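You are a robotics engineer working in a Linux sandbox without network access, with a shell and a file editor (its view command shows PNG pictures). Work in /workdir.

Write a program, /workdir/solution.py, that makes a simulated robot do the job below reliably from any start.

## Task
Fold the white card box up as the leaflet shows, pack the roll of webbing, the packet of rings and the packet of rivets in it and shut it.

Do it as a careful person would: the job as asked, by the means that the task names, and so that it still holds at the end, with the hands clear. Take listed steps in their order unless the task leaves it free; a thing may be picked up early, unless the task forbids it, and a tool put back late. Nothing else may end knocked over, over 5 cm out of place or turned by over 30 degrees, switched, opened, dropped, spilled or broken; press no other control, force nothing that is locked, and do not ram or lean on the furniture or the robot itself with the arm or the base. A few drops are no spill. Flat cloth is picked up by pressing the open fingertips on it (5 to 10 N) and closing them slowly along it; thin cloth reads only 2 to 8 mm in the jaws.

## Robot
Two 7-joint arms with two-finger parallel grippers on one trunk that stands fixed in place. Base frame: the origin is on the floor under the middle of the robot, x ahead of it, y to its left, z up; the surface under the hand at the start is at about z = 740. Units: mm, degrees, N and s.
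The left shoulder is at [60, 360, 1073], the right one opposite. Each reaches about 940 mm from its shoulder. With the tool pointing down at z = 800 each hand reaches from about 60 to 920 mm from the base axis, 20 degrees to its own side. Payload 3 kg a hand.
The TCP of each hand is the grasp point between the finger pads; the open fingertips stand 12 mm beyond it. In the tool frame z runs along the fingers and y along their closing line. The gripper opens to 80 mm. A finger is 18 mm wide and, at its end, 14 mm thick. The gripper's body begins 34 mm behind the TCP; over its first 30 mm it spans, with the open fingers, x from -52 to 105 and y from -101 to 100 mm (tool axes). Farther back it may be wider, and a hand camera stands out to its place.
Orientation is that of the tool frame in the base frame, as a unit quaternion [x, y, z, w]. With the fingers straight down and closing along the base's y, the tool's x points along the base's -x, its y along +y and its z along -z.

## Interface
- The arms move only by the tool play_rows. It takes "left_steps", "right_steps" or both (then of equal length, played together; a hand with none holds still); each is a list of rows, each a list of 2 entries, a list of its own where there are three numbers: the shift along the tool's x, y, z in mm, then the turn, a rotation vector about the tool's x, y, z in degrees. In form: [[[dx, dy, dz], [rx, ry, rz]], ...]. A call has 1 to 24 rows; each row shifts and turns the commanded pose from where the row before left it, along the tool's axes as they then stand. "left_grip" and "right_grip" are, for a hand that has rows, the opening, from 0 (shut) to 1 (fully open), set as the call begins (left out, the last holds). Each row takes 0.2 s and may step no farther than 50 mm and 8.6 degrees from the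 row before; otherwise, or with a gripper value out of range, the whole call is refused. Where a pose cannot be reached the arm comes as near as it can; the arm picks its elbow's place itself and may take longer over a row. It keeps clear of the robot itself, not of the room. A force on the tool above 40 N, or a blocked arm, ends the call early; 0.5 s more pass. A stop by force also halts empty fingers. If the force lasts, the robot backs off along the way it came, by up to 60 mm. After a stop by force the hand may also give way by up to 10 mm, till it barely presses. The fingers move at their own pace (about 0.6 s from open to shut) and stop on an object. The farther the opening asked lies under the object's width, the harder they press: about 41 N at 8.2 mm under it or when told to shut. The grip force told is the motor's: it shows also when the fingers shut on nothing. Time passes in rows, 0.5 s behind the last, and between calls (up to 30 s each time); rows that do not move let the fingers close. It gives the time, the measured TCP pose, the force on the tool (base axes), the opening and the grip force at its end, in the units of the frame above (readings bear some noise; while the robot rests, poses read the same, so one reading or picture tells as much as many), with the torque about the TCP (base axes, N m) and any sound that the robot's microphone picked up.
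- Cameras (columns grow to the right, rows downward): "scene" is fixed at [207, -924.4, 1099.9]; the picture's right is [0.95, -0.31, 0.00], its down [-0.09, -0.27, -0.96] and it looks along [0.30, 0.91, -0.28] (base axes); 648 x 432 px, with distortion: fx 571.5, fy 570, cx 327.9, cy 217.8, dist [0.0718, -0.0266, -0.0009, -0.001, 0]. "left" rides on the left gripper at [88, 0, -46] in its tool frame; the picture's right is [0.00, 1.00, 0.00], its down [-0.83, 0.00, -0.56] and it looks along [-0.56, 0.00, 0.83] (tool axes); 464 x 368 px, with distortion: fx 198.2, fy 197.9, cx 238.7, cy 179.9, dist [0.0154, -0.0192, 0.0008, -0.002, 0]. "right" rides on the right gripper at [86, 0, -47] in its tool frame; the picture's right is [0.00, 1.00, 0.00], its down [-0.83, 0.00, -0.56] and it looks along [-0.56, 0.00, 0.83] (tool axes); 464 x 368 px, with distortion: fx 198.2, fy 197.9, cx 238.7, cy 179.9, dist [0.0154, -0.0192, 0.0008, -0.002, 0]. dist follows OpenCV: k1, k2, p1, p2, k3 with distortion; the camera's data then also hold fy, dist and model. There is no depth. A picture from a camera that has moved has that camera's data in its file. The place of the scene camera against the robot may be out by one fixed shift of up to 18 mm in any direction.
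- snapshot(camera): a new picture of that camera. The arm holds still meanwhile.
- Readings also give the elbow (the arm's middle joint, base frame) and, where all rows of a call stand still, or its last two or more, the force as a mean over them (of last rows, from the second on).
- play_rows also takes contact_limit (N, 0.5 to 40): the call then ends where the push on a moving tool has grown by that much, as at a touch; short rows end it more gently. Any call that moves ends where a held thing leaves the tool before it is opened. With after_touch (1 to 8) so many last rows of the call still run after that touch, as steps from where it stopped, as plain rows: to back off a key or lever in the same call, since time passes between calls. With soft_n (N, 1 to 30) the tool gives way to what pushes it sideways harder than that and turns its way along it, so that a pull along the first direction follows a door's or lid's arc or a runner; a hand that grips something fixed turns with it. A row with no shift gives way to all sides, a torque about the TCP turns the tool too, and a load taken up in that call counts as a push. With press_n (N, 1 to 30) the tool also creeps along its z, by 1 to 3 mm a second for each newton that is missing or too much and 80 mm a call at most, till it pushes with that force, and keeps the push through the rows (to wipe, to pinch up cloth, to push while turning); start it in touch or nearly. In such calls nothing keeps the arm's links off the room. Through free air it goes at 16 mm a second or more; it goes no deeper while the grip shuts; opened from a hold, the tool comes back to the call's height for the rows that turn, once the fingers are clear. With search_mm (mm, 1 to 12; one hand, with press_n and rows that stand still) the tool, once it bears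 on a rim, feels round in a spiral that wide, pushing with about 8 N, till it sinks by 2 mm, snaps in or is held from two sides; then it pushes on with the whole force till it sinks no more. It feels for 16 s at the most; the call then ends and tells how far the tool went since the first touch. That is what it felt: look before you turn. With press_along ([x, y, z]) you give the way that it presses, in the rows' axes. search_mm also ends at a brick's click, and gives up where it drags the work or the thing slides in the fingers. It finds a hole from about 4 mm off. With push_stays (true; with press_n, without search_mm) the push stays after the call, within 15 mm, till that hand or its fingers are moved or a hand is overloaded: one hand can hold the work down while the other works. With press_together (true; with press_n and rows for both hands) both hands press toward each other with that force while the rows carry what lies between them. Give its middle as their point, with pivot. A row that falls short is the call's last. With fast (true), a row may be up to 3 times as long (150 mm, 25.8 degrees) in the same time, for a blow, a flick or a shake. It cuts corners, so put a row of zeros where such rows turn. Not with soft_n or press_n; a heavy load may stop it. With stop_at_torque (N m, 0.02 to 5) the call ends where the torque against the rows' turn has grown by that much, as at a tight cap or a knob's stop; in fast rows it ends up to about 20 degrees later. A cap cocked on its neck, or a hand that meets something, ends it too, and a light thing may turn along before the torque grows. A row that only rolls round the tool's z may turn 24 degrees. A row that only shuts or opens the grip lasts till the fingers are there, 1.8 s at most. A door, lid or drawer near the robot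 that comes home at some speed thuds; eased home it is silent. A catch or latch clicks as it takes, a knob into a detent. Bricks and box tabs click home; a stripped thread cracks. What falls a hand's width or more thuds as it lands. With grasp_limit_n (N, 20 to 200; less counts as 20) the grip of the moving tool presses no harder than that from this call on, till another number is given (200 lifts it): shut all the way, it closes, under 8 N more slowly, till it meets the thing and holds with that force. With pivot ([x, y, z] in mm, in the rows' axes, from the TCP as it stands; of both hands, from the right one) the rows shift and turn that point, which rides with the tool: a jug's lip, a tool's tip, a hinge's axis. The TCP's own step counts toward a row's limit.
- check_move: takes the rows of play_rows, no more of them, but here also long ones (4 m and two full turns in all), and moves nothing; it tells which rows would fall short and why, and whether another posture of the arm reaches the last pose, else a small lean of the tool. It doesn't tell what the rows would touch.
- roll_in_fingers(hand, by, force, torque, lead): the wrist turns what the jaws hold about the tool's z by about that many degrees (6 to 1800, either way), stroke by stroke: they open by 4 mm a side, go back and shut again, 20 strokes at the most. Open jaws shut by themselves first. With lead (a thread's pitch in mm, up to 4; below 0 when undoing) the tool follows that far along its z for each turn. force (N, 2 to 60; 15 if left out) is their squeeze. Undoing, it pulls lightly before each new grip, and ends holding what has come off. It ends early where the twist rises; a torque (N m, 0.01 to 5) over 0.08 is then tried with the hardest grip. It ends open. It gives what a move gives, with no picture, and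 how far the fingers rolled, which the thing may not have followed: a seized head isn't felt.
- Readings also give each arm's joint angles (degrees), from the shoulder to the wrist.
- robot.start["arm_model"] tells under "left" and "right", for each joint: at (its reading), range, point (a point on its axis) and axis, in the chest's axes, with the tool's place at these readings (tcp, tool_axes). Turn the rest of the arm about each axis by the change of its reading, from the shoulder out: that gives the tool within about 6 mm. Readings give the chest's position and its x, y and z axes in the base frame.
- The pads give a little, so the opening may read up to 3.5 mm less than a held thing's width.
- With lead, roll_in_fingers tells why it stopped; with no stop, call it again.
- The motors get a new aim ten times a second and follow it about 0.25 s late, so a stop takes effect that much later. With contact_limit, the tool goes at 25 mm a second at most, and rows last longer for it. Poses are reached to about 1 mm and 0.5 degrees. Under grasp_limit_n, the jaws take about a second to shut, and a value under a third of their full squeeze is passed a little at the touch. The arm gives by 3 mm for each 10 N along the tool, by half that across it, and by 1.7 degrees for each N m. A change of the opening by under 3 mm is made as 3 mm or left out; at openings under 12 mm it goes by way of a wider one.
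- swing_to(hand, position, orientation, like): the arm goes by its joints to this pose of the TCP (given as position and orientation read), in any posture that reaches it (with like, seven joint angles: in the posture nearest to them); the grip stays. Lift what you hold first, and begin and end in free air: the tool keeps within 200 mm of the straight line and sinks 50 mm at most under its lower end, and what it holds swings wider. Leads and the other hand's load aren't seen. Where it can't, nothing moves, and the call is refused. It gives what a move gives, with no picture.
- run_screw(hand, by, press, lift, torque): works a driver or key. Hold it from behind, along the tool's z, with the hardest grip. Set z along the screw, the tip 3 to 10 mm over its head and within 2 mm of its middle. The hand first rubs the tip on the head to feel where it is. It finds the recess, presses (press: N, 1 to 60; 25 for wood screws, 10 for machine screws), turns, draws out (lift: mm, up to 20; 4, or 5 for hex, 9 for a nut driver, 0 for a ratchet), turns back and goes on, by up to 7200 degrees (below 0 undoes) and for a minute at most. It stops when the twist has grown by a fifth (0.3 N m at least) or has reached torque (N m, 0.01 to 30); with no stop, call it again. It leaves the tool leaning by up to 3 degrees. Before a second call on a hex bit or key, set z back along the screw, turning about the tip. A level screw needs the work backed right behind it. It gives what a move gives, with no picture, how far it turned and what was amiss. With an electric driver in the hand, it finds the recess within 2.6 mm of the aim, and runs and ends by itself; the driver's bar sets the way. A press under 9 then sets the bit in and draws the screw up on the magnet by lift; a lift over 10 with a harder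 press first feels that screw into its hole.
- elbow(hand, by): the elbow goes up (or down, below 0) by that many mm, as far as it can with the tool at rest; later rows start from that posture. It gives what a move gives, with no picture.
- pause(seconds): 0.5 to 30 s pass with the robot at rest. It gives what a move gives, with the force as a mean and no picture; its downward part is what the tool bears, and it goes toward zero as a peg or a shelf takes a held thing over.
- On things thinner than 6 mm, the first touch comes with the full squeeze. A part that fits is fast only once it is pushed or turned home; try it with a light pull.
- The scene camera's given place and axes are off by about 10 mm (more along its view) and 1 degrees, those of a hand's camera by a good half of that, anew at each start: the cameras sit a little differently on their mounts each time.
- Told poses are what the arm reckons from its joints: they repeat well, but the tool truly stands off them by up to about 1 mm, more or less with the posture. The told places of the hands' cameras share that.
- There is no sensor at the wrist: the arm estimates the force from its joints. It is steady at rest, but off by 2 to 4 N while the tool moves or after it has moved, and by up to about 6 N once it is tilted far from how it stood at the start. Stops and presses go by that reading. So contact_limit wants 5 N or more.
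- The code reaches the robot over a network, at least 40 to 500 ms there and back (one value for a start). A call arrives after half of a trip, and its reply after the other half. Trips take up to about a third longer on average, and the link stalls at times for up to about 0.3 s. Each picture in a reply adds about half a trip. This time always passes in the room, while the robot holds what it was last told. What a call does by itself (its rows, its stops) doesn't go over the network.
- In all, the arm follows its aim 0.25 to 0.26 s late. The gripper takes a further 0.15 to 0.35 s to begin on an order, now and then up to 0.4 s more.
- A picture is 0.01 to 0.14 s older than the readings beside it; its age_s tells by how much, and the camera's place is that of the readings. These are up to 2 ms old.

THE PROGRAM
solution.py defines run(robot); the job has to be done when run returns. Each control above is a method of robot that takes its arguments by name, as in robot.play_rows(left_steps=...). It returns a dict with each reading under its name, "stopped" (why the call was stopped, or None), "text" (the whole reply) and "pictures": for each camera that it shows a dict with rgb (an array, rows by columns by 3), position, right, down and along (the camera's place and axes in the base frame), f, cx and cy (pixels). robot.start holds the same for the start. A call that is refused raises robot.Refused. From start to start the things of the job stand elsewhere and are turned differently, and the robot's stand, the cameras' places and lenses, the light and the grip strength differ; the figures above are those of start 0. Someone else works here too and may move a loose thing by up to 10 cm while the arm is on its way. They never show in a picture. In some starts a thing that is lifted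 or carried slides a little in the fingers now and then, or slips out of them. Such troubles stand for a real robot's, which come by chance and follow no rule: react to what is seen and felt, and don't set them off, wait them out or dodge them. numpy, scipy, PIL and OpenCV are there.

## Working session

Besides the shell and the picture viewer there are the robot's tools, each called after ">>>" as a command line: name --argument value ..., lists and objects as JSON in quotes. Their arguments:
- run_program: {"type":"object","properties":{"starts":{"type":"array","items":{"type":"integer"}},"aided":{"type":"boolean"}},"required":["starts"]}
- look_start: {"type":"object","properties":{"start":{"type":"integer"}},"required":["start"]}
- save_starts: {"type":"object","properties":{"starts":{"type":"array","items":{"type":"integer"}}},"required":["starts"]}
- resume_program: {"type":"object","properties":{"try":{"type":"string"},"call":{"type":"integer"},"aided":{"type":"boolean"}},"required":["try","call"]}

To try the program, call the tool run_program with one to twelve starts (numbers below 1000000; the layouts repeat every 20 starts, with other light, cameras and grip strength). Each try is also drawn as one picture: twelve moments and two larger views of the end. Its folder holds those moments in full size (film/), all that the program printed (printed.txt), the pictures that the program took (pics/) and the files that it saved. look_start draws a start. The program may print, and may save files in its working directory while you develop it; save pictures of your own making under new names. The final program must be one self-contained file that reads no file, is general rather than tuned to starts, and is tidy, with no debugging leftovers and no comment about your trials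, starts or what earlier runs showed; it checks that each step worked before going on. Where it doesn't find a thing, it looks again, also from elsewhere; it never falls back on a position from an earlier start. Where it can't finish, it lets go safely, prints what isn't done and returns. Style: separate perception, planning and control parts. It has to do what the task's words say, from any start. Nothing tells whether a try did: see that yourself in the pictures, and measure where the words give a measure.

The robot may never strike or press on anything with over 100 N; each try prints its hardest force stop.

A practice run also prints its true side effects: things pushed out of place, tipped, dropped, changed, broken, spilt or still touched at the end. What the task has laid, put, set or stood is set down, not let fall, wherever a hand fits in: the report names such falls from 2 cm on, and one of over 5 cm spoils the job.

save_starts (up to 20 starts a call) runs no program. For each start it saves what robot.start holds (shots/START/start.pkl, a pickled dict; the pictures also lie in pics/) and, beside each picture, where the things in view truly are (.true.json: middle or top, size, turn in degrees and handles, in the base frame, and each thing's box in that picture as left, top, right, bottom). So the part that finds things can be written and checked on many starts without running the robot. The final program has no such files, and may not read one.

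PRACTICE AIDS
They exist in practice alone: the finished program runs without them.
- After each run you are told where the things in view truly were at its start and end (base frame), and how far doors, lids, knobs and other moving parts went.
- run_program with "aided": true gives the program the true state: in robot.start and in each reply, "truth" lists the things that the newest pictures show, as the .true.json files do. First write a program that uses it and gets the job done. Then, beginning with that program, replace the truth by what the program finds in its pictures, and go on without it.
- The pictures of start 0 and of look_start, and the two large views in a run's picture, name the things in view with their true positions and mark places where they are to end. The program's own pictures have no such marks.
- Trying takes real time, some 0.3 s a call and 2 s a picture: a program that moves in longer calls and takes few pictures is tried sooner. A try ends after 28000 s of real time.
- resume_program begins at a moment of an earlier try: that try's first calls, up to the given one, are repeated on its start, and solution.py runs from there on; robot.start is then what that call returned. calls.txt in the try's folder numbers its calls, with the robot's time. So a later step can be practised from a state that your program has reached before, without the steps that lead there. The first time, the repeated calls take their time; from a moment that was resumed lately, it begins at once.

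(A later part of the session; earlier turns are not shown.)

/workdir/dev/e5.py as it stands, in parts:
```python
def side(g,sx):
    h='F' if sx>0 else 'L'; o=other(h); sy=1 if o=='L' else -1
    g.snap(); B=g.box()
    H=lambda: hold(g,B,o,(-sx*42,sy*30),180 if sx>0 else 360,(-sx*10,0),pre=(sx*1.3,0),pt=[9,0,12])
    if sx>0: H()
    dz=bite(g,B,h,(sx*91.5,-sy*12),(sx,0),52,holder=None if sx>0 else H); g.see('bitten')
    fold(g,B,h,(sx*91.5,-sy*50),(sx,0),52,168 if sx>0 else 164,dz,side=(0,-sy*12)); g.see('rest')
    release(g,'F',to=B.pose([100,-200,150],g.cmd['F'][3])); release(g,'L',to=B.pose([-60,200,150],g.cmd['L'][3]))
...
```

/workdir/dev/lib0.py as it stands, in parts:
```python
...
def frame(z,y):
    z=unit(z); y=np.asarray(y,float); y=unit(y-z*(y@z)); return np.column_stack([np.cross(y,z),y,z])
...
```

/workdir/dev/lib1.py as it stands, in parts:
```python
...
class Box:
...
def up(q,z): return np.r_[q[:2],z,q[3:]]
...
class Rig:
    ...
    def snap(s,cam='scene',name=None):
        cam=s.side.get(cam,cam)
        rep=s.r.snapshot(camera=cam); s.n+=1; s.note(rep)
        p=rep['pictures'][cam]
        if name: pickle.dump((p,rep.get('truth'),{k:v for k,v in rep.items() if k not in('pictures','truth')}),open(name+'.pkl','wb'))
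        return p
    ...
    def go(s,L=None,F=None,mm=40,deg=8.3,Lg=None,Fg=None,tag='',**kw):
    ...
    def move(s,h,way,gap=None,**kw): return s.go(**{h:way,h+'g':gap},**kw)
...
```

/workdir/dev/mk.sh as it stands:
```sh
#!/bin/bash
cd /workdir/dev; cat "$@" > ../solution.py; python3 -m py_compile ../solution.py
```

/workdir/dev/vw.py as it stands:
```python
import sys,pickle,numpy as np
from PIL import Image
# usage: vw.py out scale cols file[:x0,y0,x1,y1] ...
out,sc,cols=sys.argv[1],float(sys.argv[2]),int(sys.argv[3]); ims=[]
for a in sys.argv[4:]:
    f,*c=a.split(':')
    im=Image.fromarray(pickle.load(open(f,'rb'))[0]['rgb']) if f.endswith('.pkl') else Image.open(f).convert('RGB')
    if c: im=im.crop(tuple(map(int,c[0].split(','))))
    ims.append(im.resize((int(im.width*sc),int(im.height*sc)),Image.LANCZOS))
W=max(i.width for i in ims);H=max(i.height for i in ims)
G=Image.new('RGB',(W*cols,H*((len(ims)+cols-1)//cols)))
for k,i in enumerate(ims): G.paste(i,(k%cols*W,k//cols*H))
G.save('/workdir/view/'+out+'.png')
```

>>> resume_program --try "049_start0" --call 260 --aided true

```text
start 0: the program ran to its end; ended at 668 s after 13 calls; force stops 1, the hardest at 40 N; side effects: none; picture: runs/050_start0/film.png
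truly, at the start (base frame, mm): white card box middle [493.0, -49.0, 741.0], turned 0.0 degrees; roll of webbing middle [401.0, -391.0, 750.0], turned 9.0 degrees; white card box inside top [493.0, -48.0, 743.0], turned 0.0 degrees; packet of rings middle [683.0, -334.0, 750.0], turned 109.0 degrees; packet of rivets middle [546.0, 404.0, 750.0], turned -165.0 degrees; white card box lid middle [493.0, 170.0, 741.0], turned to 0.0 degrees (shut 90.0, open 0.0); white card box back wall middle [493.0, 63.0, 741.0], turned to -0.0 degrees (shut 90.0, open 0.0); white card box right lid wing middle [600.0, 173.0, 741.0], turned to 0.0 degrees (shut 90.0, open 0.0); white card box right back ear middle [610.0, 62.0, 741.0], turned to 0.0 degrees (shut 90.0, open 0.0); white card box left lid wing middle [386.0, 173.0, 741.0], turned to 0.0 degrees (shut 90.0, open 0.0); white card box lid flap middle [494.0, 272.0, 741.0], turned to 0.0 degrees (shut 90.0, open 0.0); white card box left back ear middle [376.0, 63.0, 741.0], turned to 0.0 degrees (shut 90.0, open 0.0); white card box inner wall middle [492.0, -219.0, 741.0], turned to -0.0 degrees (shut 90.0, open 0.0); white card box right side middle [610.0, -50.0, 741.0], turned to 0.0 degrees (shut 90.0, open 0.0); white card box wall top middle [492.0, -191.0, 741.0], turned to -0.0 degrees (shut 90.0, open 0.0); white card box front wall middle [493.0, -162.0, 741.0], turned to -0.0 degrees (shut 90.0, open 0.0)
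truly, at the end (base frame, mm): white card box middle [472.0, -217.0, 741.0], turned -17.0 degrees; roll of webbing middle [401.0, -391.0, 750.0], turned 9.0 degrees; packet of rings middle [683.0, -334.0, 750.0], turned 109.0 degrees; packet of rivets middle [546.0, 404.0, 750.0], turned -165.0 degrees; white card box lid middle [474.0, -211.0, 795.0], turned to 91.1 degrees (shut 90.0, open 0.0); white card box wall top middle [447.0, -297.0, 793.0], turned to 77.5 degrees (shut 90.0, open 0.0); white card box lid flap middle [450.0, -289.0, 776.0], turned to 88.4 degrees (shut 90.0, open 0.0); white card box left lid wing middle [390.0, -188.0, 775.0], turned to 89.6 degrees (shut 90.0, open 0.0); white card box inner wall middle [448.0, -294.0, 769.0], turned to 101.5 degrees (shut 90.0, open 0.0); white card box right lid wing middle [557.0, -240.0, 775.0], turned to 89.0 degrees (shut 90.0, open 0.0); white card box front wall middle [446.0, -300.0, 767.0], turned to 89.6 degrees (shut 90.0, open 0.0); white card box back wall middle [498.0, -134.0, 767.0], turned to 87.4 degrees (shut 90.0, open 0.0); white card box left side middle [384.0, -190.0, 767.0], turned to 89.4 degrees (shut 90.0, open 0.0); white card box right side middle [560.0, -245.0, 767.0], turned to 89.4 degrees (shut 90.0, open 0.0); white card box left back ear middle [436.0, -119.0, 767.0], turned to 89.4 degrees (shut 90.0, open 0.0); white card box right front ear middle [507.0, -316.0, 767.0], turned to 89.6 degrees (shut 90.0, open 0.0)
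truly, parts that move: white card box lid turns from 90 (shut) to 0 (open) degrees: 0 at the start, 0 to 91.8 on the way, 91.1 at the end; white card box back wall turns from 90 (shut) to 0 (open) degrees: -0 at the start, -0.3 to 90.5 on the way, 87.4 at the end; white card box right lid wing turns from 90 (shut) to 0 (open) degrees: 0 at the start, 0 to 159.3 on the way, 89 at the end; white card box right back ear turns from 90 (shut) to 0 (open) degrees: 0 at the start, 0 to 87.5 on the way, 87.4 at the end; white card box left lid wing turns from 90 (shut) to 0 (open) degrees: 0 at the start, -0.1 to 161.4 on the way, 89.6 at the end; white card box lid flap turns from 90 (shut) to 0 (open) degrees: 0 at the start, 0 to 146.5 on the way, 88.4 at the end; white card box left back ear turns from 90 (shut) to 0 (open) degrees: 0 at the start, 0 to 90.1 on the way, 89.4 at the end; white card box inner wall turns from 90 (shut) to 0 (open) degrees: -0 at the start, -0 to 101.5 on the way, 101.5 at the end
     bw=90 fw=90 iw=102 lfe=90 llw=90 ls=89 l=92 lf=88 rlw=89 rs=89 wt=78 box=(472, -217, 741, -17.0, 0)
[2] off t=537 L: d[ 0.2 -0.5 -0.3] F[ 1.  -0.4  0.7] g0.0 F: d[ 0.   0.  -0.1] F[-2.4  0.1  0.4] g75.6  
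     bw=87 l=91
[4] off t=541 L: d[ 0.1 -0.2 -0.2] F[ 0.2 -0.2  0.6] g0.0 F: d[ 0.   0.  -0.1] F[-2.5  0.   0.2] g75.6
```

```bash
cd /workdir
ls shots/0 shots/0/pics; python3 dev/vw.py a 0.6 5 $(for i in $(seq 0 19); do echo shots/$i/pics/000_scene.png; done)
```

```text
shots/0:
pics
start.pkl

shots/0/pics:
000_left.json
000_left.png
000_left.true.json
000_right.json
000_right.png
000_right.true.json
000_scene.json
000_scene.png
000_scene.true.json
```

View /workdir/view/a.png

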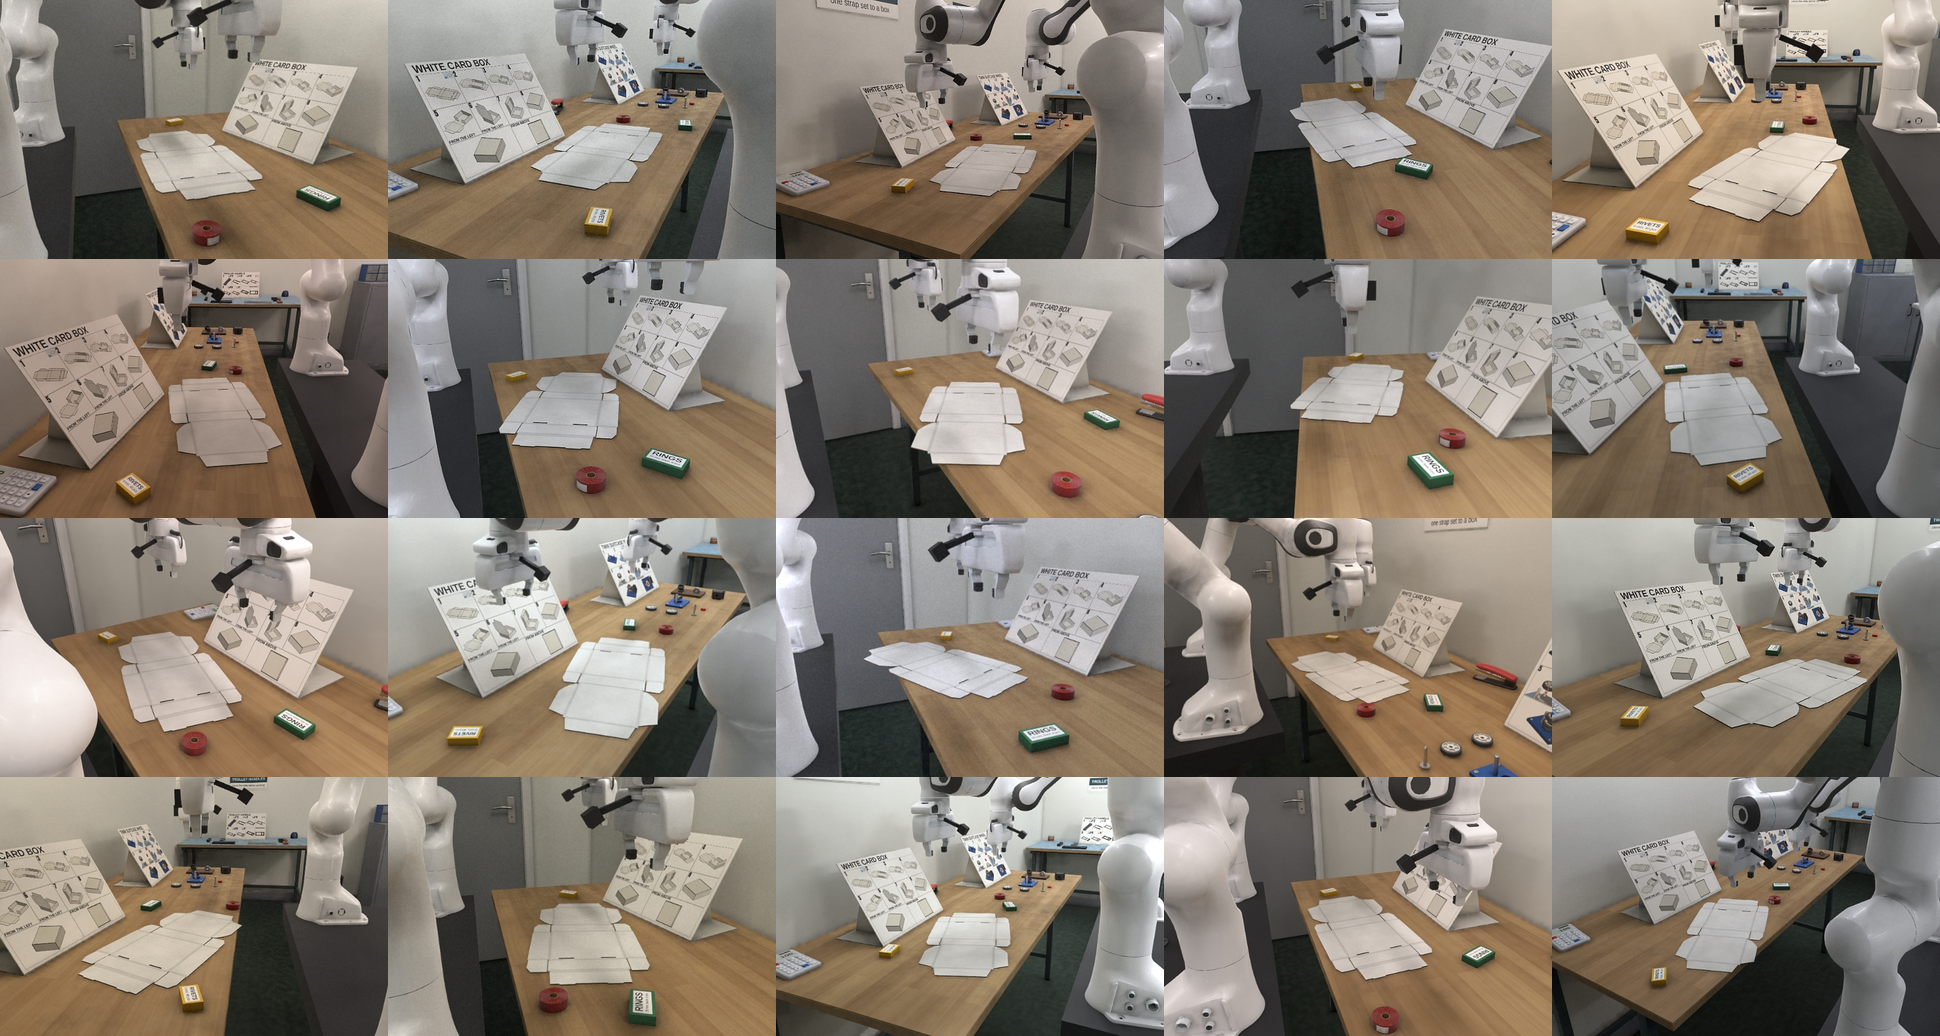

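```bash
cd /workdir; python3 - <<'E'
import pickle,json,numpy as np
np.set_printoptions(precision=0,suppress=True,linewidth=200)
for i in range(20):
    s=pickle.load(open(f'shots/{i}/start.pkl','rb'))
    T={}
    for c in('scene','left','right'):
        d=json.load(open(f'shots/{i}/pics/000_{c}.true.json')); d=d['things'] if isinstance(d,dict) else d
        for x in d: T[x['name']]=x
    f=lambda n:(str([int(v) for v in T[n]['centre'][:2]])+str(int(T[n].get('yaw',0)))) if n in T else '-'
    print(i,f('white card box'),f('roll of webbing'),f('packet of rings'),f('packet of rivets'),'| L',np.array(s['left_position']),'R',np.array(s['right_position']),np.array(s['chest position']),[n for n in T if not n.startswith(('white','roll','packet'))][:3])
print(s.keys()); print(s['arm_model']['left']); print(s['left_orientation'],s['chest axes']); print({k:v for k,v in s['pictures']['left'].items() if k!='rgb'})
E
```

```text
0 [493, -49]0 [401, -391]9 [683, -334]109 [546, 404]-165 | L [ 523.  133. 1007.] R [ 506. -294. 1064.] [   0.    0. 1073.] []
1 [481, -182]4 [531, -434]-3 [301, -443]101 [322, 281]104 | L [ 485.    8. 1013.] R [ 417. -536. 1001.] [   0.    0. 1073.] ['leaflet', 'suitcase wheel', 'axle pin']
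2 [535, -139]12 [731, -374]117 [555, -487]-157 [637, 241]-74 | L [610. 119. 973.] R [ 456. -352.  980.] [  -0.   -0. 1073.] []
3 [465, -39]13 [454, -477]-52 [567, -290]-40 [556, 406]-83 | L [572. 154. 979.] R [ 453. -327.  972.] [   0.    0. 1073.] []
4 [475, 110]157 [356, -367]50 [470, -269]89 [663, 385]170 | L [470. 247. 984.] R [ 623. -262. 1042.] [   0.    0. 1073.] []
5 [440, -10]12 [361, -285]133 [471, -335]-102 [576, 431]141 | L [ 519.  130. 1025.] R [ 583. -304.  991.] [  -0.   -0. 1073.] ['leaflet', 'stapler arm']
6 [396, -14]-25 [352, -341]-60 [508, -335]-51 [310, 304]-151 | L [ 615.  162. 1007.] R [ 498. -317. 1081.] [  -0.    0. 1073.] ['leaflet']
7 [582, -99]151 [550, -554]112 [828, -370]88 [477, 284]-169 | L [ 514.   98. 1015.] R [ 487. -337.  984.] [   0.    0. 1073.] []
8 [527, 5]-19 [697, -321]-58 [611, -428]-79 [595, 432]56 | L [ 531.  166. 1058.] R [ 493. -239.  980.] [  -0.    0. 1073.] []
9 [450, -105]10 [370, -407]-75 [594, -337]15 [372, 300]-141 | L [ 619.   34. 1014.] R [ 460. -335. 1053.] [  -0.    0. 1073.] ['leaflet']
10 [459, -1]-14 [361, -244]73 [588, -314]98 [395, 379]104 | L [573. 248. 993.] R [ 517. -244. 1026.] [   0.    0. 1073.] []
11 [478, -83]19 [444, -419]7 [584, -396]-68 [591, 401]33 | L [663. 147. 985.] R [ 550. -366.  983.] [  -0.   -0. 1073.] ['leaflet']
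12 [486, -74]26 [670, -333]132 [516, -487]0 [563, 258]65 | L [ 563.   40. 1007.] R [ 452. -367. 1014.] [  -0.   -0. 1073.] []
13 [481, -237]11 [401, -491]87 [605, -533]63 [580, 285]132 | L [ 626.   21. 1017.] R [ 370. -393. 1015.] [   0.    0. 1073.] ['leaflet']
14 [443, -92]-13 [371, -347]-65 [647, -287]109 [655, 347]-61 | L [ 536.  143. 1052.] R [ 589. -315. 1007.] [  -0.   -0. 1073.] []
15 [533, -4]160 [356, -403]-54 [664, -359]77 [402, 214]110 | L [ 407.   55. 1066.] R [ 511. -365. 1032.] [   0.    0. 1073.] []
16 [429, -54]-14 [289, -289]170 [438, -355]63 [504, 378]-41 | L [ 532.  150. 1043.] R [ 443. -313. 1017.] [  -0.   -0. 1073.] ['leaflet']
17 [567, 88]20 [618, -357]-73 [523, -222]-58 [713, 370]100 | L [ 620.  217. 1049.] R [ 552. -165. 1000.] [   0.   -0. 1073.] ['leaflet']
18 [443, -159]2 [356, -500]-35 [678, -362]-160 [409, 236]-166 | L [ 542.   31. 1041.] R [ 514. -426.  977.] [   0.   -0. 1073.] ['leaflet']
19 [678, -32]24 [613, -278]178 [663, -436]-146 [634, 392]-47 | L [516. 128. 999.] R [ 539. -359.  986.] [  -0.    0. 1073.] []
dict_keys(['stopped', 'text', 'time', 'left_position', 'left_orientation', 'left_wrist_force', 'left_ft_torque', 'left_finger_gap', 'left_gripper_force', 'left_joint angles', 'left_elbow', 'right_position', 'right_orientation', 'right_wrist_force', 'right_ft_torque', 'right_finger_gap', 'right_gripper_force', 'right_joint angles', 'right_elbow', 'chest position', 'chest axes', 'pictures', 'arm_model'])
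{'at': [20.75, -1.09, 6.22, 131.19, 0.13, 49.9, 26.88], 'range': [[-164.0, 164.0], [-99.0, 99.0], [-164.0, 164.0], [6.0, 174.0], [-164.0, 164.0], [-33.0, 179.0], [-209.0, 119.0]], 'point': [[60.0, 360.0, 0.0], [60.0, 360.0, 0.0], [54.4, 362.1, 315.9], [127.9, 324.7, 317.5], [437.2, 167.8, 133.2], [437.2, 167.8, 133.2], [515.7, 128.1, 26.2]], 'axis': [[0.0, 0.0, -1.0], [0.3542, 0.9352, 0.0], [0.0177, -0.0067, -0.9998], [0.4534, 0.8913, 0.0021], [-0.6823, 0.3456, 0.6442], [0.4521, 0.892, 0.0003], [-0.0001, -0.0003, 1.0]], 'slides': [False, False, False, False, False, False, False], 'tcp': [515.7, 128.1, -73.8], 'tool_axes': [[-1.0, 0.0, -0.0001], [0.0, 1.0, 0.0003], [0.0001, 0.0003, -1.0]]}
[0.0, 1.0, 0.0, 0.0] [[1.0, 0.0004, 0.0], [-0.0004, 1.0, 0.0], [0.0, 0.0, 1.0]]
{'position': array([ 430.,  127., 1046.]), 'right': array([-0.,  1.,  0.]), 'down': array([ 1., -0.,  1.]), 'along': array([ 1.,  0., -1.]), 'f': 198.2, 'cx': 238.7, 'cy': 179.9, 'fy': 197.9, 'dist': array([ 0., -0.,  0., -0.,  0.]), 'model': 'radial', 'age_s': 0.022}
```

```bash
mkdir -p /workdir/src && cd /workdir/src && cat > a_base.py <<'E'
"""Fold a card mailer box, pack three things in it and shut it.

Everything is reckoned in the work frame: the base frame with z counted from the table, mirrored
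when needed so that the lid lies on the side of the hand called LEFT.  A hand's pose is the vector
[x, y, z, turn, lean_x, lean_y]: the TCP, the bearing of the tool's x (the camera's side) and the
lean of the hand's back.  Units are mm, degrees and N.
"""
import re
from dataclasses import dataclass, field, replace

import cv2
import numpy as np
from scipy import ndimage
from scipy.optimize import least_squares
from scipy.spatial.transform import Rotation

# ======================================================================================
# Geometry
# ======================================================================================

LEFT, RIGHT = "left", "right"
HANDS = (LEFT, RIGHT)
TABLE_Z = 740.0
TIP = np.array([0.0, 0.0, 12.0])
FINGER_WIDTH, FINGER_THICKNESS, WIDE_OPEN = 18.0, 14.0, 80.0
SHOULDER = {LEFT: np.array([60.0, 360.0]), RIGHT: np.array([60.0, -360.0])}
LEAST_TURN = {LEFT: -80.0, RIGHT: 80.0}


def sin(degrees):
    return np.sin(np.radians(degrees))


def cos(degrees):
    return np.cos(np.radians(degrees))


def bearing(vector):
    return np.degrees(np.arctan2(vector[1], vector[0]))


def unit(vector):
    return np.asarray(vector, float) / np.linalg.norm(vector)


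def wrap(degrees, period=360.0):
    return (degrees + period / 2) % period - period / 2


def rotation(vector):
    return Rotation.from_rotvec(np.radians(vector)).as_matrix()


def attitude(pose):
    """The tool's axes, as columns, at a pose."""
    turn, lean_x, lean_y = pose[3:]
    return rotation([-lean_y, lean_x, 0]) @ rotation([0, 0, turn - 180]) @ np.diag([-1.0, 1, -1])


def tool_point(pose, point=TIP):
    return pose[:3] + attitude(pose) @ point


def shifted(pose, shift):
    return pose + np.r_[shift, 0, 0, 0]


def at_height(pose, z):
    return np.r_[pose[:2], z, pose[3:]]


def other(hand):
    return LEFT if hand == RIGHT else RIGHT


def turn_for(hand, direction):
    """The wrist turn that gives this bearing within the hand's range."""
    return LEAST_TURN[hand] + (direction - LEAST_TURN[hand]) % 360


@dataclass(frozen=True)
class Frame:
    """A place on the table and a turn about the vertical."""
    x: float = 0.0
    y: float = 0.0
    yaw: float = 0.0

    @property
    def origin(self):
        return np.array([self.x, self.y, 0.0])

    @property
    def axes(self):
        return rotation([0, 0, self.yaw])

    def to_work(self, points):
        points = np.asarray(points, float)
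        n = points.shape[-1]
        return points @ self.axes[:n, :n].T + self.origin[:n]

    def to_local(self, points):
        points = np.asarray(points, float)
        n = points.shape[-1]
        return (points - self.origin[:n]) @ self.axes[:n, :n]

    def pose(self, place, turn, lean=(0, 0), point=TIP):
        """The hand's pose that puts a point of the tool at a place, all given in this frame."""
        pose = np.r_[0, 0, 0, turn + self.yaw, self.axes[:2, :2] @ np.asarray(lean, float)]
        pose[:3] = self.to_work(place) - attitude(pose) @ np.asarray(point, float)
        return pose


class Trouble(Exception):
    """A step did not go as planned; it may be tried again after a new look."""


class GiveUp(Exception):
    """The job cannot be finished."""
E
cat > /workdir/dev/s1.py <<'E'
def run(robot):
    g=Rig(robot)
    for h in 'LF':
        k=g.side[h]; q=g.cmd[h].copy(); q[3:]=[180,0,0]
        robot.swing_to(hand=k,position=(q[:3]+[0,0,740]).tolist(),orientation=[0,1,0,0],like=g.last[k+'_joint angles']); g.cmd[h]=q
    B=Box(0,0,0); T=dict(g.truth)
    g.go(L=[up(g.cmd['L'],380),B.pose([430,270,380],180,(12,0))],F=[up(g.cmd['F'],380),B.pose([430,-330,380],180,(12,0))],Lg=0,Fg=0,tag='')
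    g.snap('L','l0'); g.snap('F','r0')
    g.go(L=[B.pose([620,270,380],180,(12,0))],F=[B.pose([620,-330,380],180,(12,0))],Lg=80,Fg=80,tag='')
    g.snap('L','l1'); g.snap('F','r1')
    t=g.truth['white card box']; c=np.array(t['centre'][:2]); c=c+70*np.array([-sin(t['yaw']),cos(t['yaw'])])
    for h,o,s in(('L','F',1),('F','L',-1)):
        g.go(**{o:[B.pose([450,-s*480,330],180)]})
        for k,psi in enumerate((180,90,0) if h=='L' else (180,270,360)):
            u=np.array([cos(psi),sin(psi)])
            g.move(h,[B.pose(np.r_[c-u*(75 if k!=1 else 20),270],psi,-u*18)],0 if k else 80); g.snap(h,f'c{h}{k}')
        g.move(h,[B.pose([450,s*480,330],180)])
E
cd /workdir; sh dev/mk.sh lib1.py geo.py s1.py
```

```text
(no output)
```

>>> run_program --starts '[5,19,4]' --aided true

```text
start 5: the program ran to its end; ended at 43 s after 24 calls; force stops 0; side effects: none; picture: runs/051_start5/film.png
truly, at the start (base frame, mm): white card box middle [440.0, -10.0, 741.0], turned 12.0 degrees; roll of webbing middle [361.0, -285.0, 750.0], turned 133.0 degrees; white card box inside top [440.0, -9.0, 743.0], turned 12.0 degrees; packet of rings middle [471.0, -335.0, 750.0], turned -102.0 degrees; packet of rivets middle [576.0, 431.0, 750.0], turned 141.0 degrees; white card box right back ear middle [531.0, 124.0, 741.0], turned to 0.0 degrees (shut 90.0, open 0.0); leaflet middle [742.0, 150.0, 873.0], turned -101.0 degrees; white card box inner wall middle [476.0, -176.0, 741.0], turned to -0.0 degrees (shut 90.0, open 0.0); white card box right lid wing middle [497.0, 230.0, 741.0], turned to 0.0 degrees (shut 90.0, open 0.0); white card box back wall middle [416.0, 99.0, 741.0], turned to -0.0 degrees (shut 90.0, open 0.0); white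 card box right side middle [555.0, 15.0, 741.0], turned to 0.0 degrees (shut 90.0, open 0.0); white card box wall top middle [470.0, -148.0, 741.0], turned to -0.0 degrees (shut 90.0, open 0.0); white card box lid middle [393.0, 204.0, 741.0], turned to 0.0 degrees (shut 90.0, open 0.0); white card box right front ear middle [579.0, -95.0, 741.0], turned to -0.0 degrees (shut 90.0, open 0.0); white card box front wall middle [464.0, -120.0, 741.0], turned to -0.0 degrees (shut 90.0, open 0.0); stapler arm middle [850.0, -381.0, 781.0], turned to -0.0 degrees (shut 0.0, open 9.0)
truly, at the end (base frame, mm): white card box middle [440.0, -10.0, 741.0], turned 12.0 degrees; roll of webbing middle [361.0, -285.0, 750.0], turned 133.0 degrees; white card box inside top [440.0, -9.0, 743.0], turned 12.0 degrees; packet of rings middle [471.0, -335.0, 750.0], turned -102.0 degrees; packet of rivets middle [576.0, 431.0, 750.0], turned 141.0 degrees; suitcase wheel middle [450.0, -645.0, 746.0], turned -90.0 degrees; suitcase wheel middle [545.0, -645.0, 746.0], turned -90.0 degrees; axle pin middle [360.0, -670.0, 766.0], turned -90.0 degrees; white card box lid flap middle [371.0, 304.0, 741.0], turned to 0.0 degrees (shut 90.0, open 0.0); white card box right lid wing middle [497.0, 230.0, 741.0], turned to 0.0 degrees (shut 90.0, open 0.0); white card box lid middle [393.0, 204.0, 741.0], turned to 0.0 degrees (shut 90.0, open 0.0)
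truly, parts that move: white card box right back ear turns from 90 (shut) to 0 (open) degrees: 0 at the start, 0 to 0 on the way, 0 at the end; white card box inner wall turns from 90 (shut) to 0 (open) degrees: -0 at the start, -0 to -0 on the way, -0 at the end; white card box right lid wing turns from 90 (shut) to 0 (open) degrees: 0 at the start, 0 to 0 on the way, 0 at the end; white card box back wall turns from 90 (shut) to 0 (open) degrees: -0 at the start, -0 to -0 on the way, -0 at the end; white card box right side turns from 90 (shut) to 0 (open) degrees: 0 at the start, 0 to 0 on the way, 0 at the end; white card box wall top turns from 90 (shut) to 0 (open) degrees: -0 at the start, -0 to -0 on the way, -0 at the end; white card box lid turns from 90 (shut) to 0 (open) degrees: 0 at the start, 0 to 0 on the way, 0 at the end; white card box right front ear turns from 90 (shut) to 0 (open) degrees: -0 at the start, -0 to -0 on the way, -0 at the end

start 19: the program ran to its end; ended at 11 s after 10 calls; force stops 0; side effects: none; picture: runs/051_start19/film.png
truly, at the start (base frame, mm): white card box middle [678.0, -32.0, 741.0], turned 24.0 degrees; roll of webbing middle [613.0, -278.0, 750.0], turned 178.0 degrees; white card box inside top [677.0, -30.0, 743.0], turned 24.0 degrees; packet of rings middle [663.0, -436.0, 750.0], turned -146.0 degrees; packet of rivets middle [634.0, 392.0, 750.0], turned -47.0 degrees; white card box left lid wing middle [490.0, 128.0, 741.0], turned to 0.0 degrees (shut 90.0, open 0.0); white card box lid middle [589.0, 169.0, 741.0], turned to -0.0 degrees (shut 90.0, open 0.0); white card box left back ear middle [526.0, 23.0, 741.0], turned to 0.0 degrees (shut 90.0, open 0.0);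 white card box back wall middle [632.0, 71.0, 741.0], turned to -0.0 degrees (shut 90.0, open 0.0); white card box lid flap middle [548.0, 262.0, 741.0], turned to -0.0 degrees (shut 90.0, open 0.0); white card box left front ear middle [616.0, -182.0, 741.0], turned to -0.0 degrees (shut 90.0, open 0.0); white card box right lid wing middle [685.0, 215.0, 741.0], turned to 0.0 degrees (shut 90.0, open 0.0); white card box left side middle [571.0, -79.0, 741.0], turned to 0.0 degrees (shut 90.0, open 0.0); white card box right back ear middle [740.0, 118.0, 741.0], turned to 0.0 degrees (shut 90.0, open 0.0); white card box inner wall middle [746.0, -187.0, 741.0], turned to -0.0 degrees (shut 90.0, open 0.0); white card box wall top middle [735.0, -161.0, 741.0], turned to -0.0 degrees (shut 90.0, open 0.0)
truly, at the end (base frame, mm): white card box middle [678.0, -32.0, 741.0], turned 24.0 degrees; roll of webbing middle [613.0, -278.0, 750.0], turned 178.0 degrees; white card box inside top [677.0, -30.0, 743.0], turned 24.0 degrees; packet of rings middle [663.0, -436.0, 750.0], turned -146.0 degrees; packet of rivets middle [634.0, 392.0, 750.0], turned -47.0 degrees; white card box right back ear middle [740.0, 118.0, 741.0], turned to 0.0 degrees (shut 90.0, open 0.0); white card box right side middle [785.0, 15.0, 741.0], turned to 0.0 degrees (shut 90.0, open 0.0); white card box back wall middle [632.0, 71.0, 741.0], turned to -0.0 degrees (shut 90.0, open 0.0); white card box right lid wing middle [685.0, 215.0, 741.0], turned to 0.0 degrees (shut 90.0, open 0.0); white card box lid middle [589.0, 169.0, 741.0], turned to -0.0 degrees (shut 90.0, open 0.0); white card box right front ear middle [830.0, -87.0, 741.0], turned to -0.0 degrees (shut 90.0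, open 0.0); white card box front wall middle [723.0, -135.0, 741.0], turned to -0.0 degrees (shut 90.0, open 0.0); white card box left back ear middle [526.0, 23.0, 741.0], turned to 0.0 degrees (shut 90.0, open 0.0); white card box left side middle [571.0, -79.0, 741.0], turned to 0.0 degrees (shut 90.0, open 0.0); leaflet middle [988.0, -49.0, 873.0], turned -91.0 degrees; white card box wall top middle [735.0, -161.0, 741.0], turned to -0.0 degrees (shut 90.0, open 0.0)
truly, parts that move: white card box left lid wing turns from 90 (shut) to 0 (open) degrees: 0 at the start, 0 to 0 on the way, 0 at the end; white card box lid turns from 90 (shut) to 0 (open) degrees: -0 at the start, -0 to -0 on the way, -0 at the end; white card box left back ear turns from 90 (shut) to 0 (open) degrees: 0 at the start, 0 to 0 on the way, 0 at the end; white card box back wall turns from 90 (shut) to 0 (open) degrees: -0 at the start, -0 to -0 on the way, -0 at the end; white card box lid flap turns from 90 (shut) to 0 (open) degrees: -0 at the start, -0 to -0 on the way, -0 at the end; white card box left front ear turns from 90 (shut) to 0 (open) degrees: -0 at the start, -0 to -0 on the way, -0 at the end; white card box right lid wing turns from 90 (shut) to 0 (open) degrees: 0 at the start, 0 to 0 on the way, 0 at the end; white card box left side turns from 90 (shut) to 0 (open) degrees: 0 at the start, 0 to 0 on the way, 0 at the end
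[8]  t=11 L: d[-11.3  23.7  10.5] F[-0.8  0.4  0.5] g79.8 F: d[-0.1  0.1  0.2] F[ 0.5 -1.6  2.3] g79.6  ['left hand out of reach, approached as far as the arm can: row 8 (row 8: the arm is stretched; short by 29.0 mm and 1.0 degrees)']
SHORT

start 4: the program ran to its end; ended at 53 s after 24 calls; force stops 0; side effects: none; picture: runs/051_start4/film.png
truly, at the start (base frame, mm): white card box middle [475.0, 110.0, 741.0], turned 157.0 degrees; roll of webbing middle [356.0, -367.0, 750.0], turned 50.0 degrees; white card box inside top [474.0, 108.0, 743.0], turned 157.0 degrees; packet of rings middle [470.0, -269.0, 750.0], turned 89.0 degrees; packet of rivets middle [663.0, 385.0, 750.0], turned 170.0 degrees; white card box front wall middle [518.0, 213.0, 741.0], turned to -0.0 degrees (shut 90.0, open 0.0); white card box wall top middle [530.0, 240.0, 741.0], turned to -0.0 degrees (shut 90.0, open 0.0); white card box right front ear middle [411.0, 259.0, 741.0], turned to -0.0 degrees (shut 90.0, open 0.0); white card box inner wall middle [541.0, 266.0, 741.0], turned to -0.0 degrees (shut 90.0, open 0.0); white card box right side middle [367.0, 155.0, 741.0], turned to 0.0 degrees (shut 90.0, open 0.0); white card box left front ear middle [626.0, 168.0, 741.0], turned to -0.0 degrees (shut 90.0, open 0.0); white card box left side middle [583.0, 64.0, 741.0], turned to 0.0 degrees (shut 90.0, open 0.0); white card box back wall middle [431.0, 6.0, 741.0], turned to -0.0 degrees (shut 90.0, open 0.0); white card box right back ear middle [324.0, 52.0, 741.0], turned to 0.0 degrees (shut 90.0, open 0.0); white card box left lid wing middle [487.0, -137.0, 741.0], turned to 0.0 degrees (shut 90.0, open 0.0); white card box left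 back ear middle [539.0, -39.0, 741.0], turned to 0.0 degrees (shut 90.0, open 0.0)
truly, at the end (base frame, mm): white card box middle [475.0, 110.0, 741.0], turned 157.0 degrees; roll of webbing middle [356.0, -367.0, 750.0], turned 50.0 degrees; white card box inside top [474.0, 108.0, 743.0], turned 157.0 degrees; packet of rings middle [470.0, -269.0, 750.0], turned 89.0 degrees; packet of rivets middle [663.0, 385.0, 750.0], turned 170.0 degrees; suitcase wheel middle [500.0, -695.0, 746.0], turned -90.0 degrees; axle pin middle [410.0, -720.0, 766.0], turned -90.0 degrees; white card box right front ear middle [411.0, 259.0, 741.0], turned to -0.0 degrees (shut 90.0, open 0.0); white card box inner wall middle [541.0, 266.0, 741.0], turned to -0.0 degrees (shut 90.0, open 0.0); suitcase wheel middle [595.0, -695.0, 746.0], turned -90.0 degrees; white card box wall top middle [530.0, 240.0, 741.0], turned to -0.0 degrees (shut 90.0, open 0.0); white card box front wall middle [518.0, 213.0, 741.0], turned to -0.0 degrees (shut 90.0, open 0.0)
truly, parts that move: white card box front wall turns from 90 (shut) to 0 (open) degrees: -0 at the start, -0 to -0 on the way, -0 at the end; white card box wall top turns from 90 (shut) to 0 (open) degrees: -0 at the start, -0 to -0 on the way, -0 at the end; white card box right front ear turns from 90 (shut) to 0 (open) degrees: -0 at the start, -0 to -0 on the way, -0 at the end; white card box inner wall turns from 90 (shut) to 0 (open) degrees: -0 at the start, -0 to -0 on the way, -0 at the end; white card box right side turns from 90 (shut) to 0 (open) degrees: 0 at the start, 0 to 0 on the way, 0 at the end; white card box left front ear turns from 90 (shut) to 0 (open) degrees: -0 at the start, -0 to -0 on the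 way, -0 at the end; white card box left side turns from 90 (shut) to 0 (open) degrees: 0 at the start, 0 to 0 on the way, 0 at the end; white card box back wall turns from 90 (shut) to 0 (open) degrees: -0 at the start, -0 to -0 on the way, -0 at the end
```

```bash
cd /workdir; python3 dev/vw.py a 1 4 $(for s in 5 4; do for n in l0 r0 l1 r1; do echo runs/051_start$s/$n.pkl; done; done) runs/051_start19/{l0,r0,l1,r1}.pkl runs/051_start5/c{L0,L1,L2,F1}.pkl
```

```text
(no output)
```

View /workdir/view/a.png

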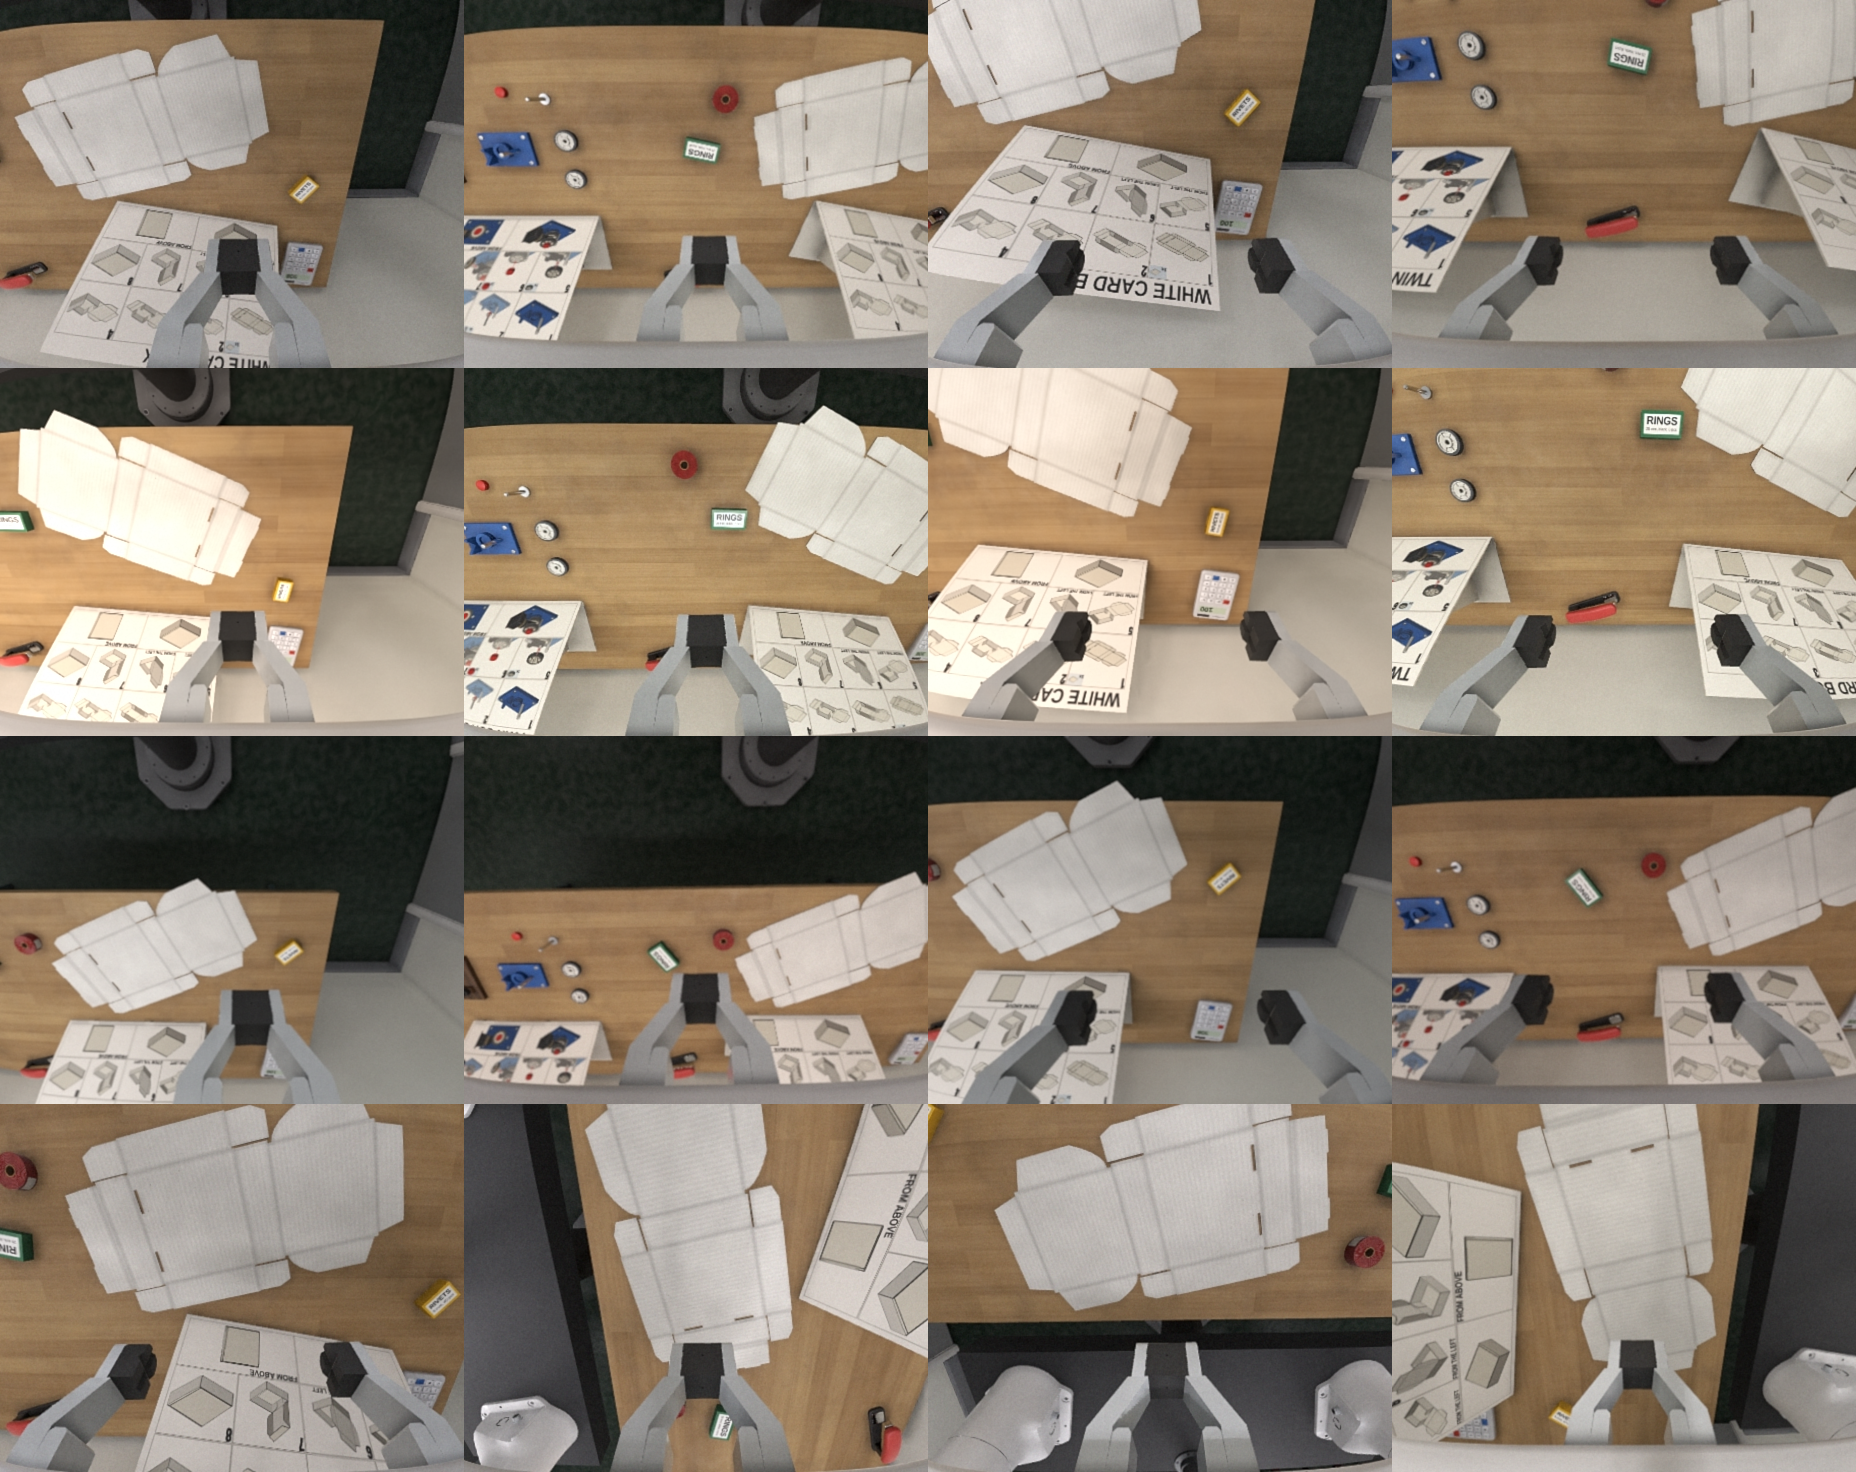

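```bash
cd /workdir; cat > dev/stat.py <<'E'
import pickle,json,numpy as np,sys,cv2
sys.path.insert(0,'dev'); from cam import project
np.set_printoptions(precision=2,suppress=True,linewidth=200)
S={k:[] for k in('wood','card','roll','rings','rivets','woodref')}
for i in range(20):
    s=pickle.load(open(f'shots/{i}/start.pkl','rb'))
    for c in('left','right'):
        d=json.load(open(f'shots/{i}/pics/000_{c}.true.json')); d=d['things'] if isinstance(d,dict) else d
        T={x['name']:x for x in d}; p=s['pictures'][c]; im=cv2.GaussianBlur(p['rgb'].astype(np.float32),(0,0),.7)+4
        L=np.log(im); ch=np.stack([L[...,0]-L[...,1],L[...,2]-L[...,1],L[...,1]],-1)
        m=(ch[...,0]>.08)&(ch[...,1]<-.2)&(im[...,1]>45); m[230:]=0
        if m.sum()<3000: continue
        w=np.median(ch[m],0); S['woodref'].append(w); S['wood'].append(np.percentile(ch[m]-w,[2,98],0).ravel())
        for k,n in(('card','white card box'),('card','white card box lid'),('roll','roll of webbing'),('rings','packet of rings'),('rivets','packet of rivets')):
            if n in T:
                l,t,r,b=T[n]['box']
                if b>230 or l<2 or t<2 or r>461: continue
                P=(ch[t:b,l:r]-w).reshape(-1,3)
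                if k=='card': v=np.median(P,0)
                else:
                    key={'roll':P[:,0],'rings':-P[:,0],'rivets':-P[:,1]}[k]; v=np.median(P[key>np.percentile(key,85)],0)
                S[k].append(v)
for k,v in S.items(): print(k,len(v),'min',np.min(v,0),'med',np.median(v,0),'max',np.max(v,0))
E
python3 dev/stat.py 2>&1 | tail -8; python3 dev/vw.py a 5 3 runs/051_start5/l0.pkl:270,150,350,220 runs/051_start4/l0.pkl:245,185,325,255 runs/051_start19/l0.pkl:250,180,330,250 runs/051_start5/r0.pkl:200,110,280,180 runs/051_start19/r0.pkl:175,180,275,250 runs/051_start5/r0.pkl:220,65,300,135
```

```text
Traceback (most recent call last):
  File "/workdir/dev/stat.py", line 16, in <module>
    l,t,r,b=T[n]['box']
            ~~~~^^^^^^^
KeyError: 'box'
```

View /workdir/view/a.png

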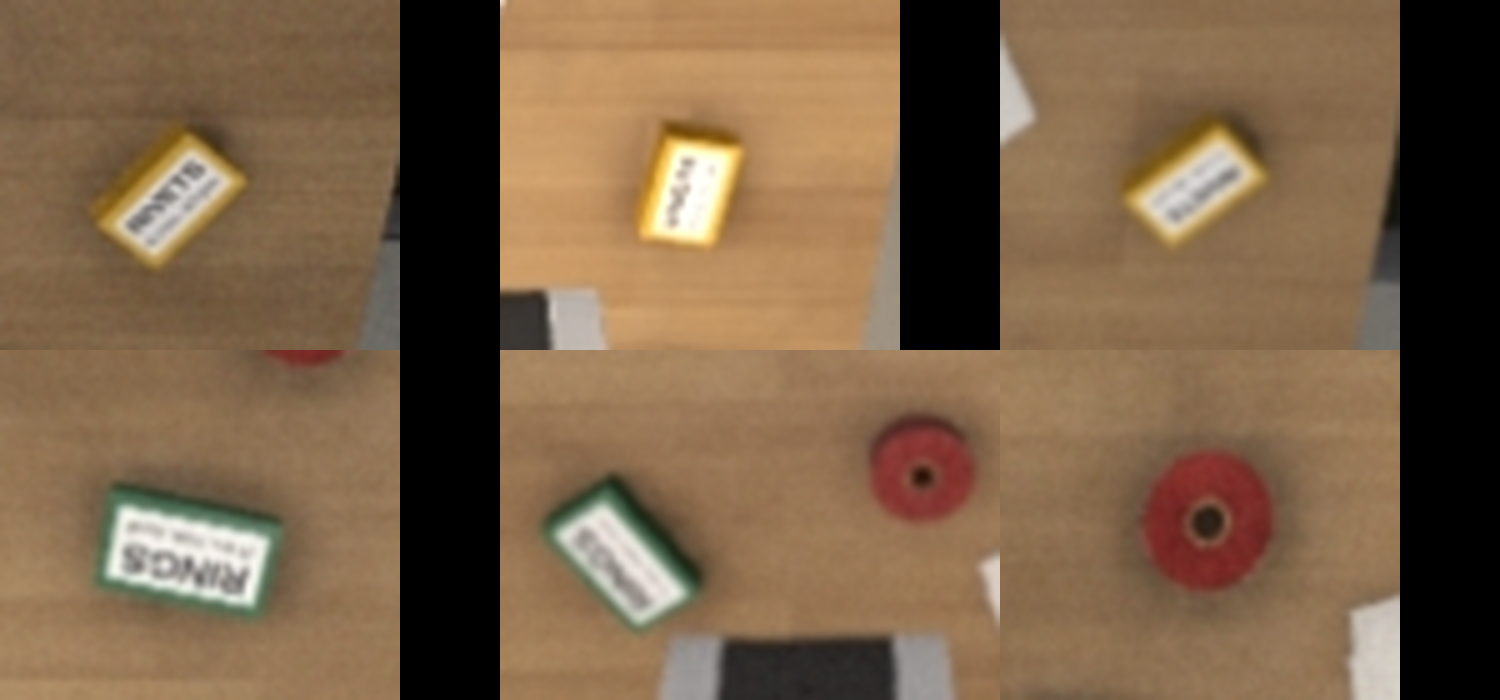

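```bash
cd /workdir; mv dev/stat.py dev/colstat.py; sed -i "s/if n in T:/if n in T and 'box' in T[n]:/" dev/colstat.py; python3 dev/colstat.py 2>&1 | tail -8
```

```text
wood 40 min [-0.1  -0.42 -0.53  0.02  0.04  0.12] med [-0.03 -0.04 -0.26  0.02  0.06  0.16] max [-0.02 -0.03 -0.19  0.04  0.17  0.33]
card 15 min [-0.21  0.27  0.44] med [-0.2   0.3   0.57] max [-0.18  0.31  0.65]
roll 8 min [ 0.6   0.24 -1.29] med [ 0.65  0.26 -0.77] max [ 0.79  0.27 -0.71]
rings 17 min [-0.68 -0.07 -0.78] med [-0.6   0.01 -0.22] max [-0.48  0.07 -0.09]
rivets 13 min [ 0.03 -0.94 -0.31] med [ 0.08 -0.83 -0.14] max [ 0.09 -0.62  0.13]
woodref 40 min [ 0.18 -0.44  4.35] med [ 0.23 -0.33  4.71] max [ 0.33 -0.27  5.06]
```

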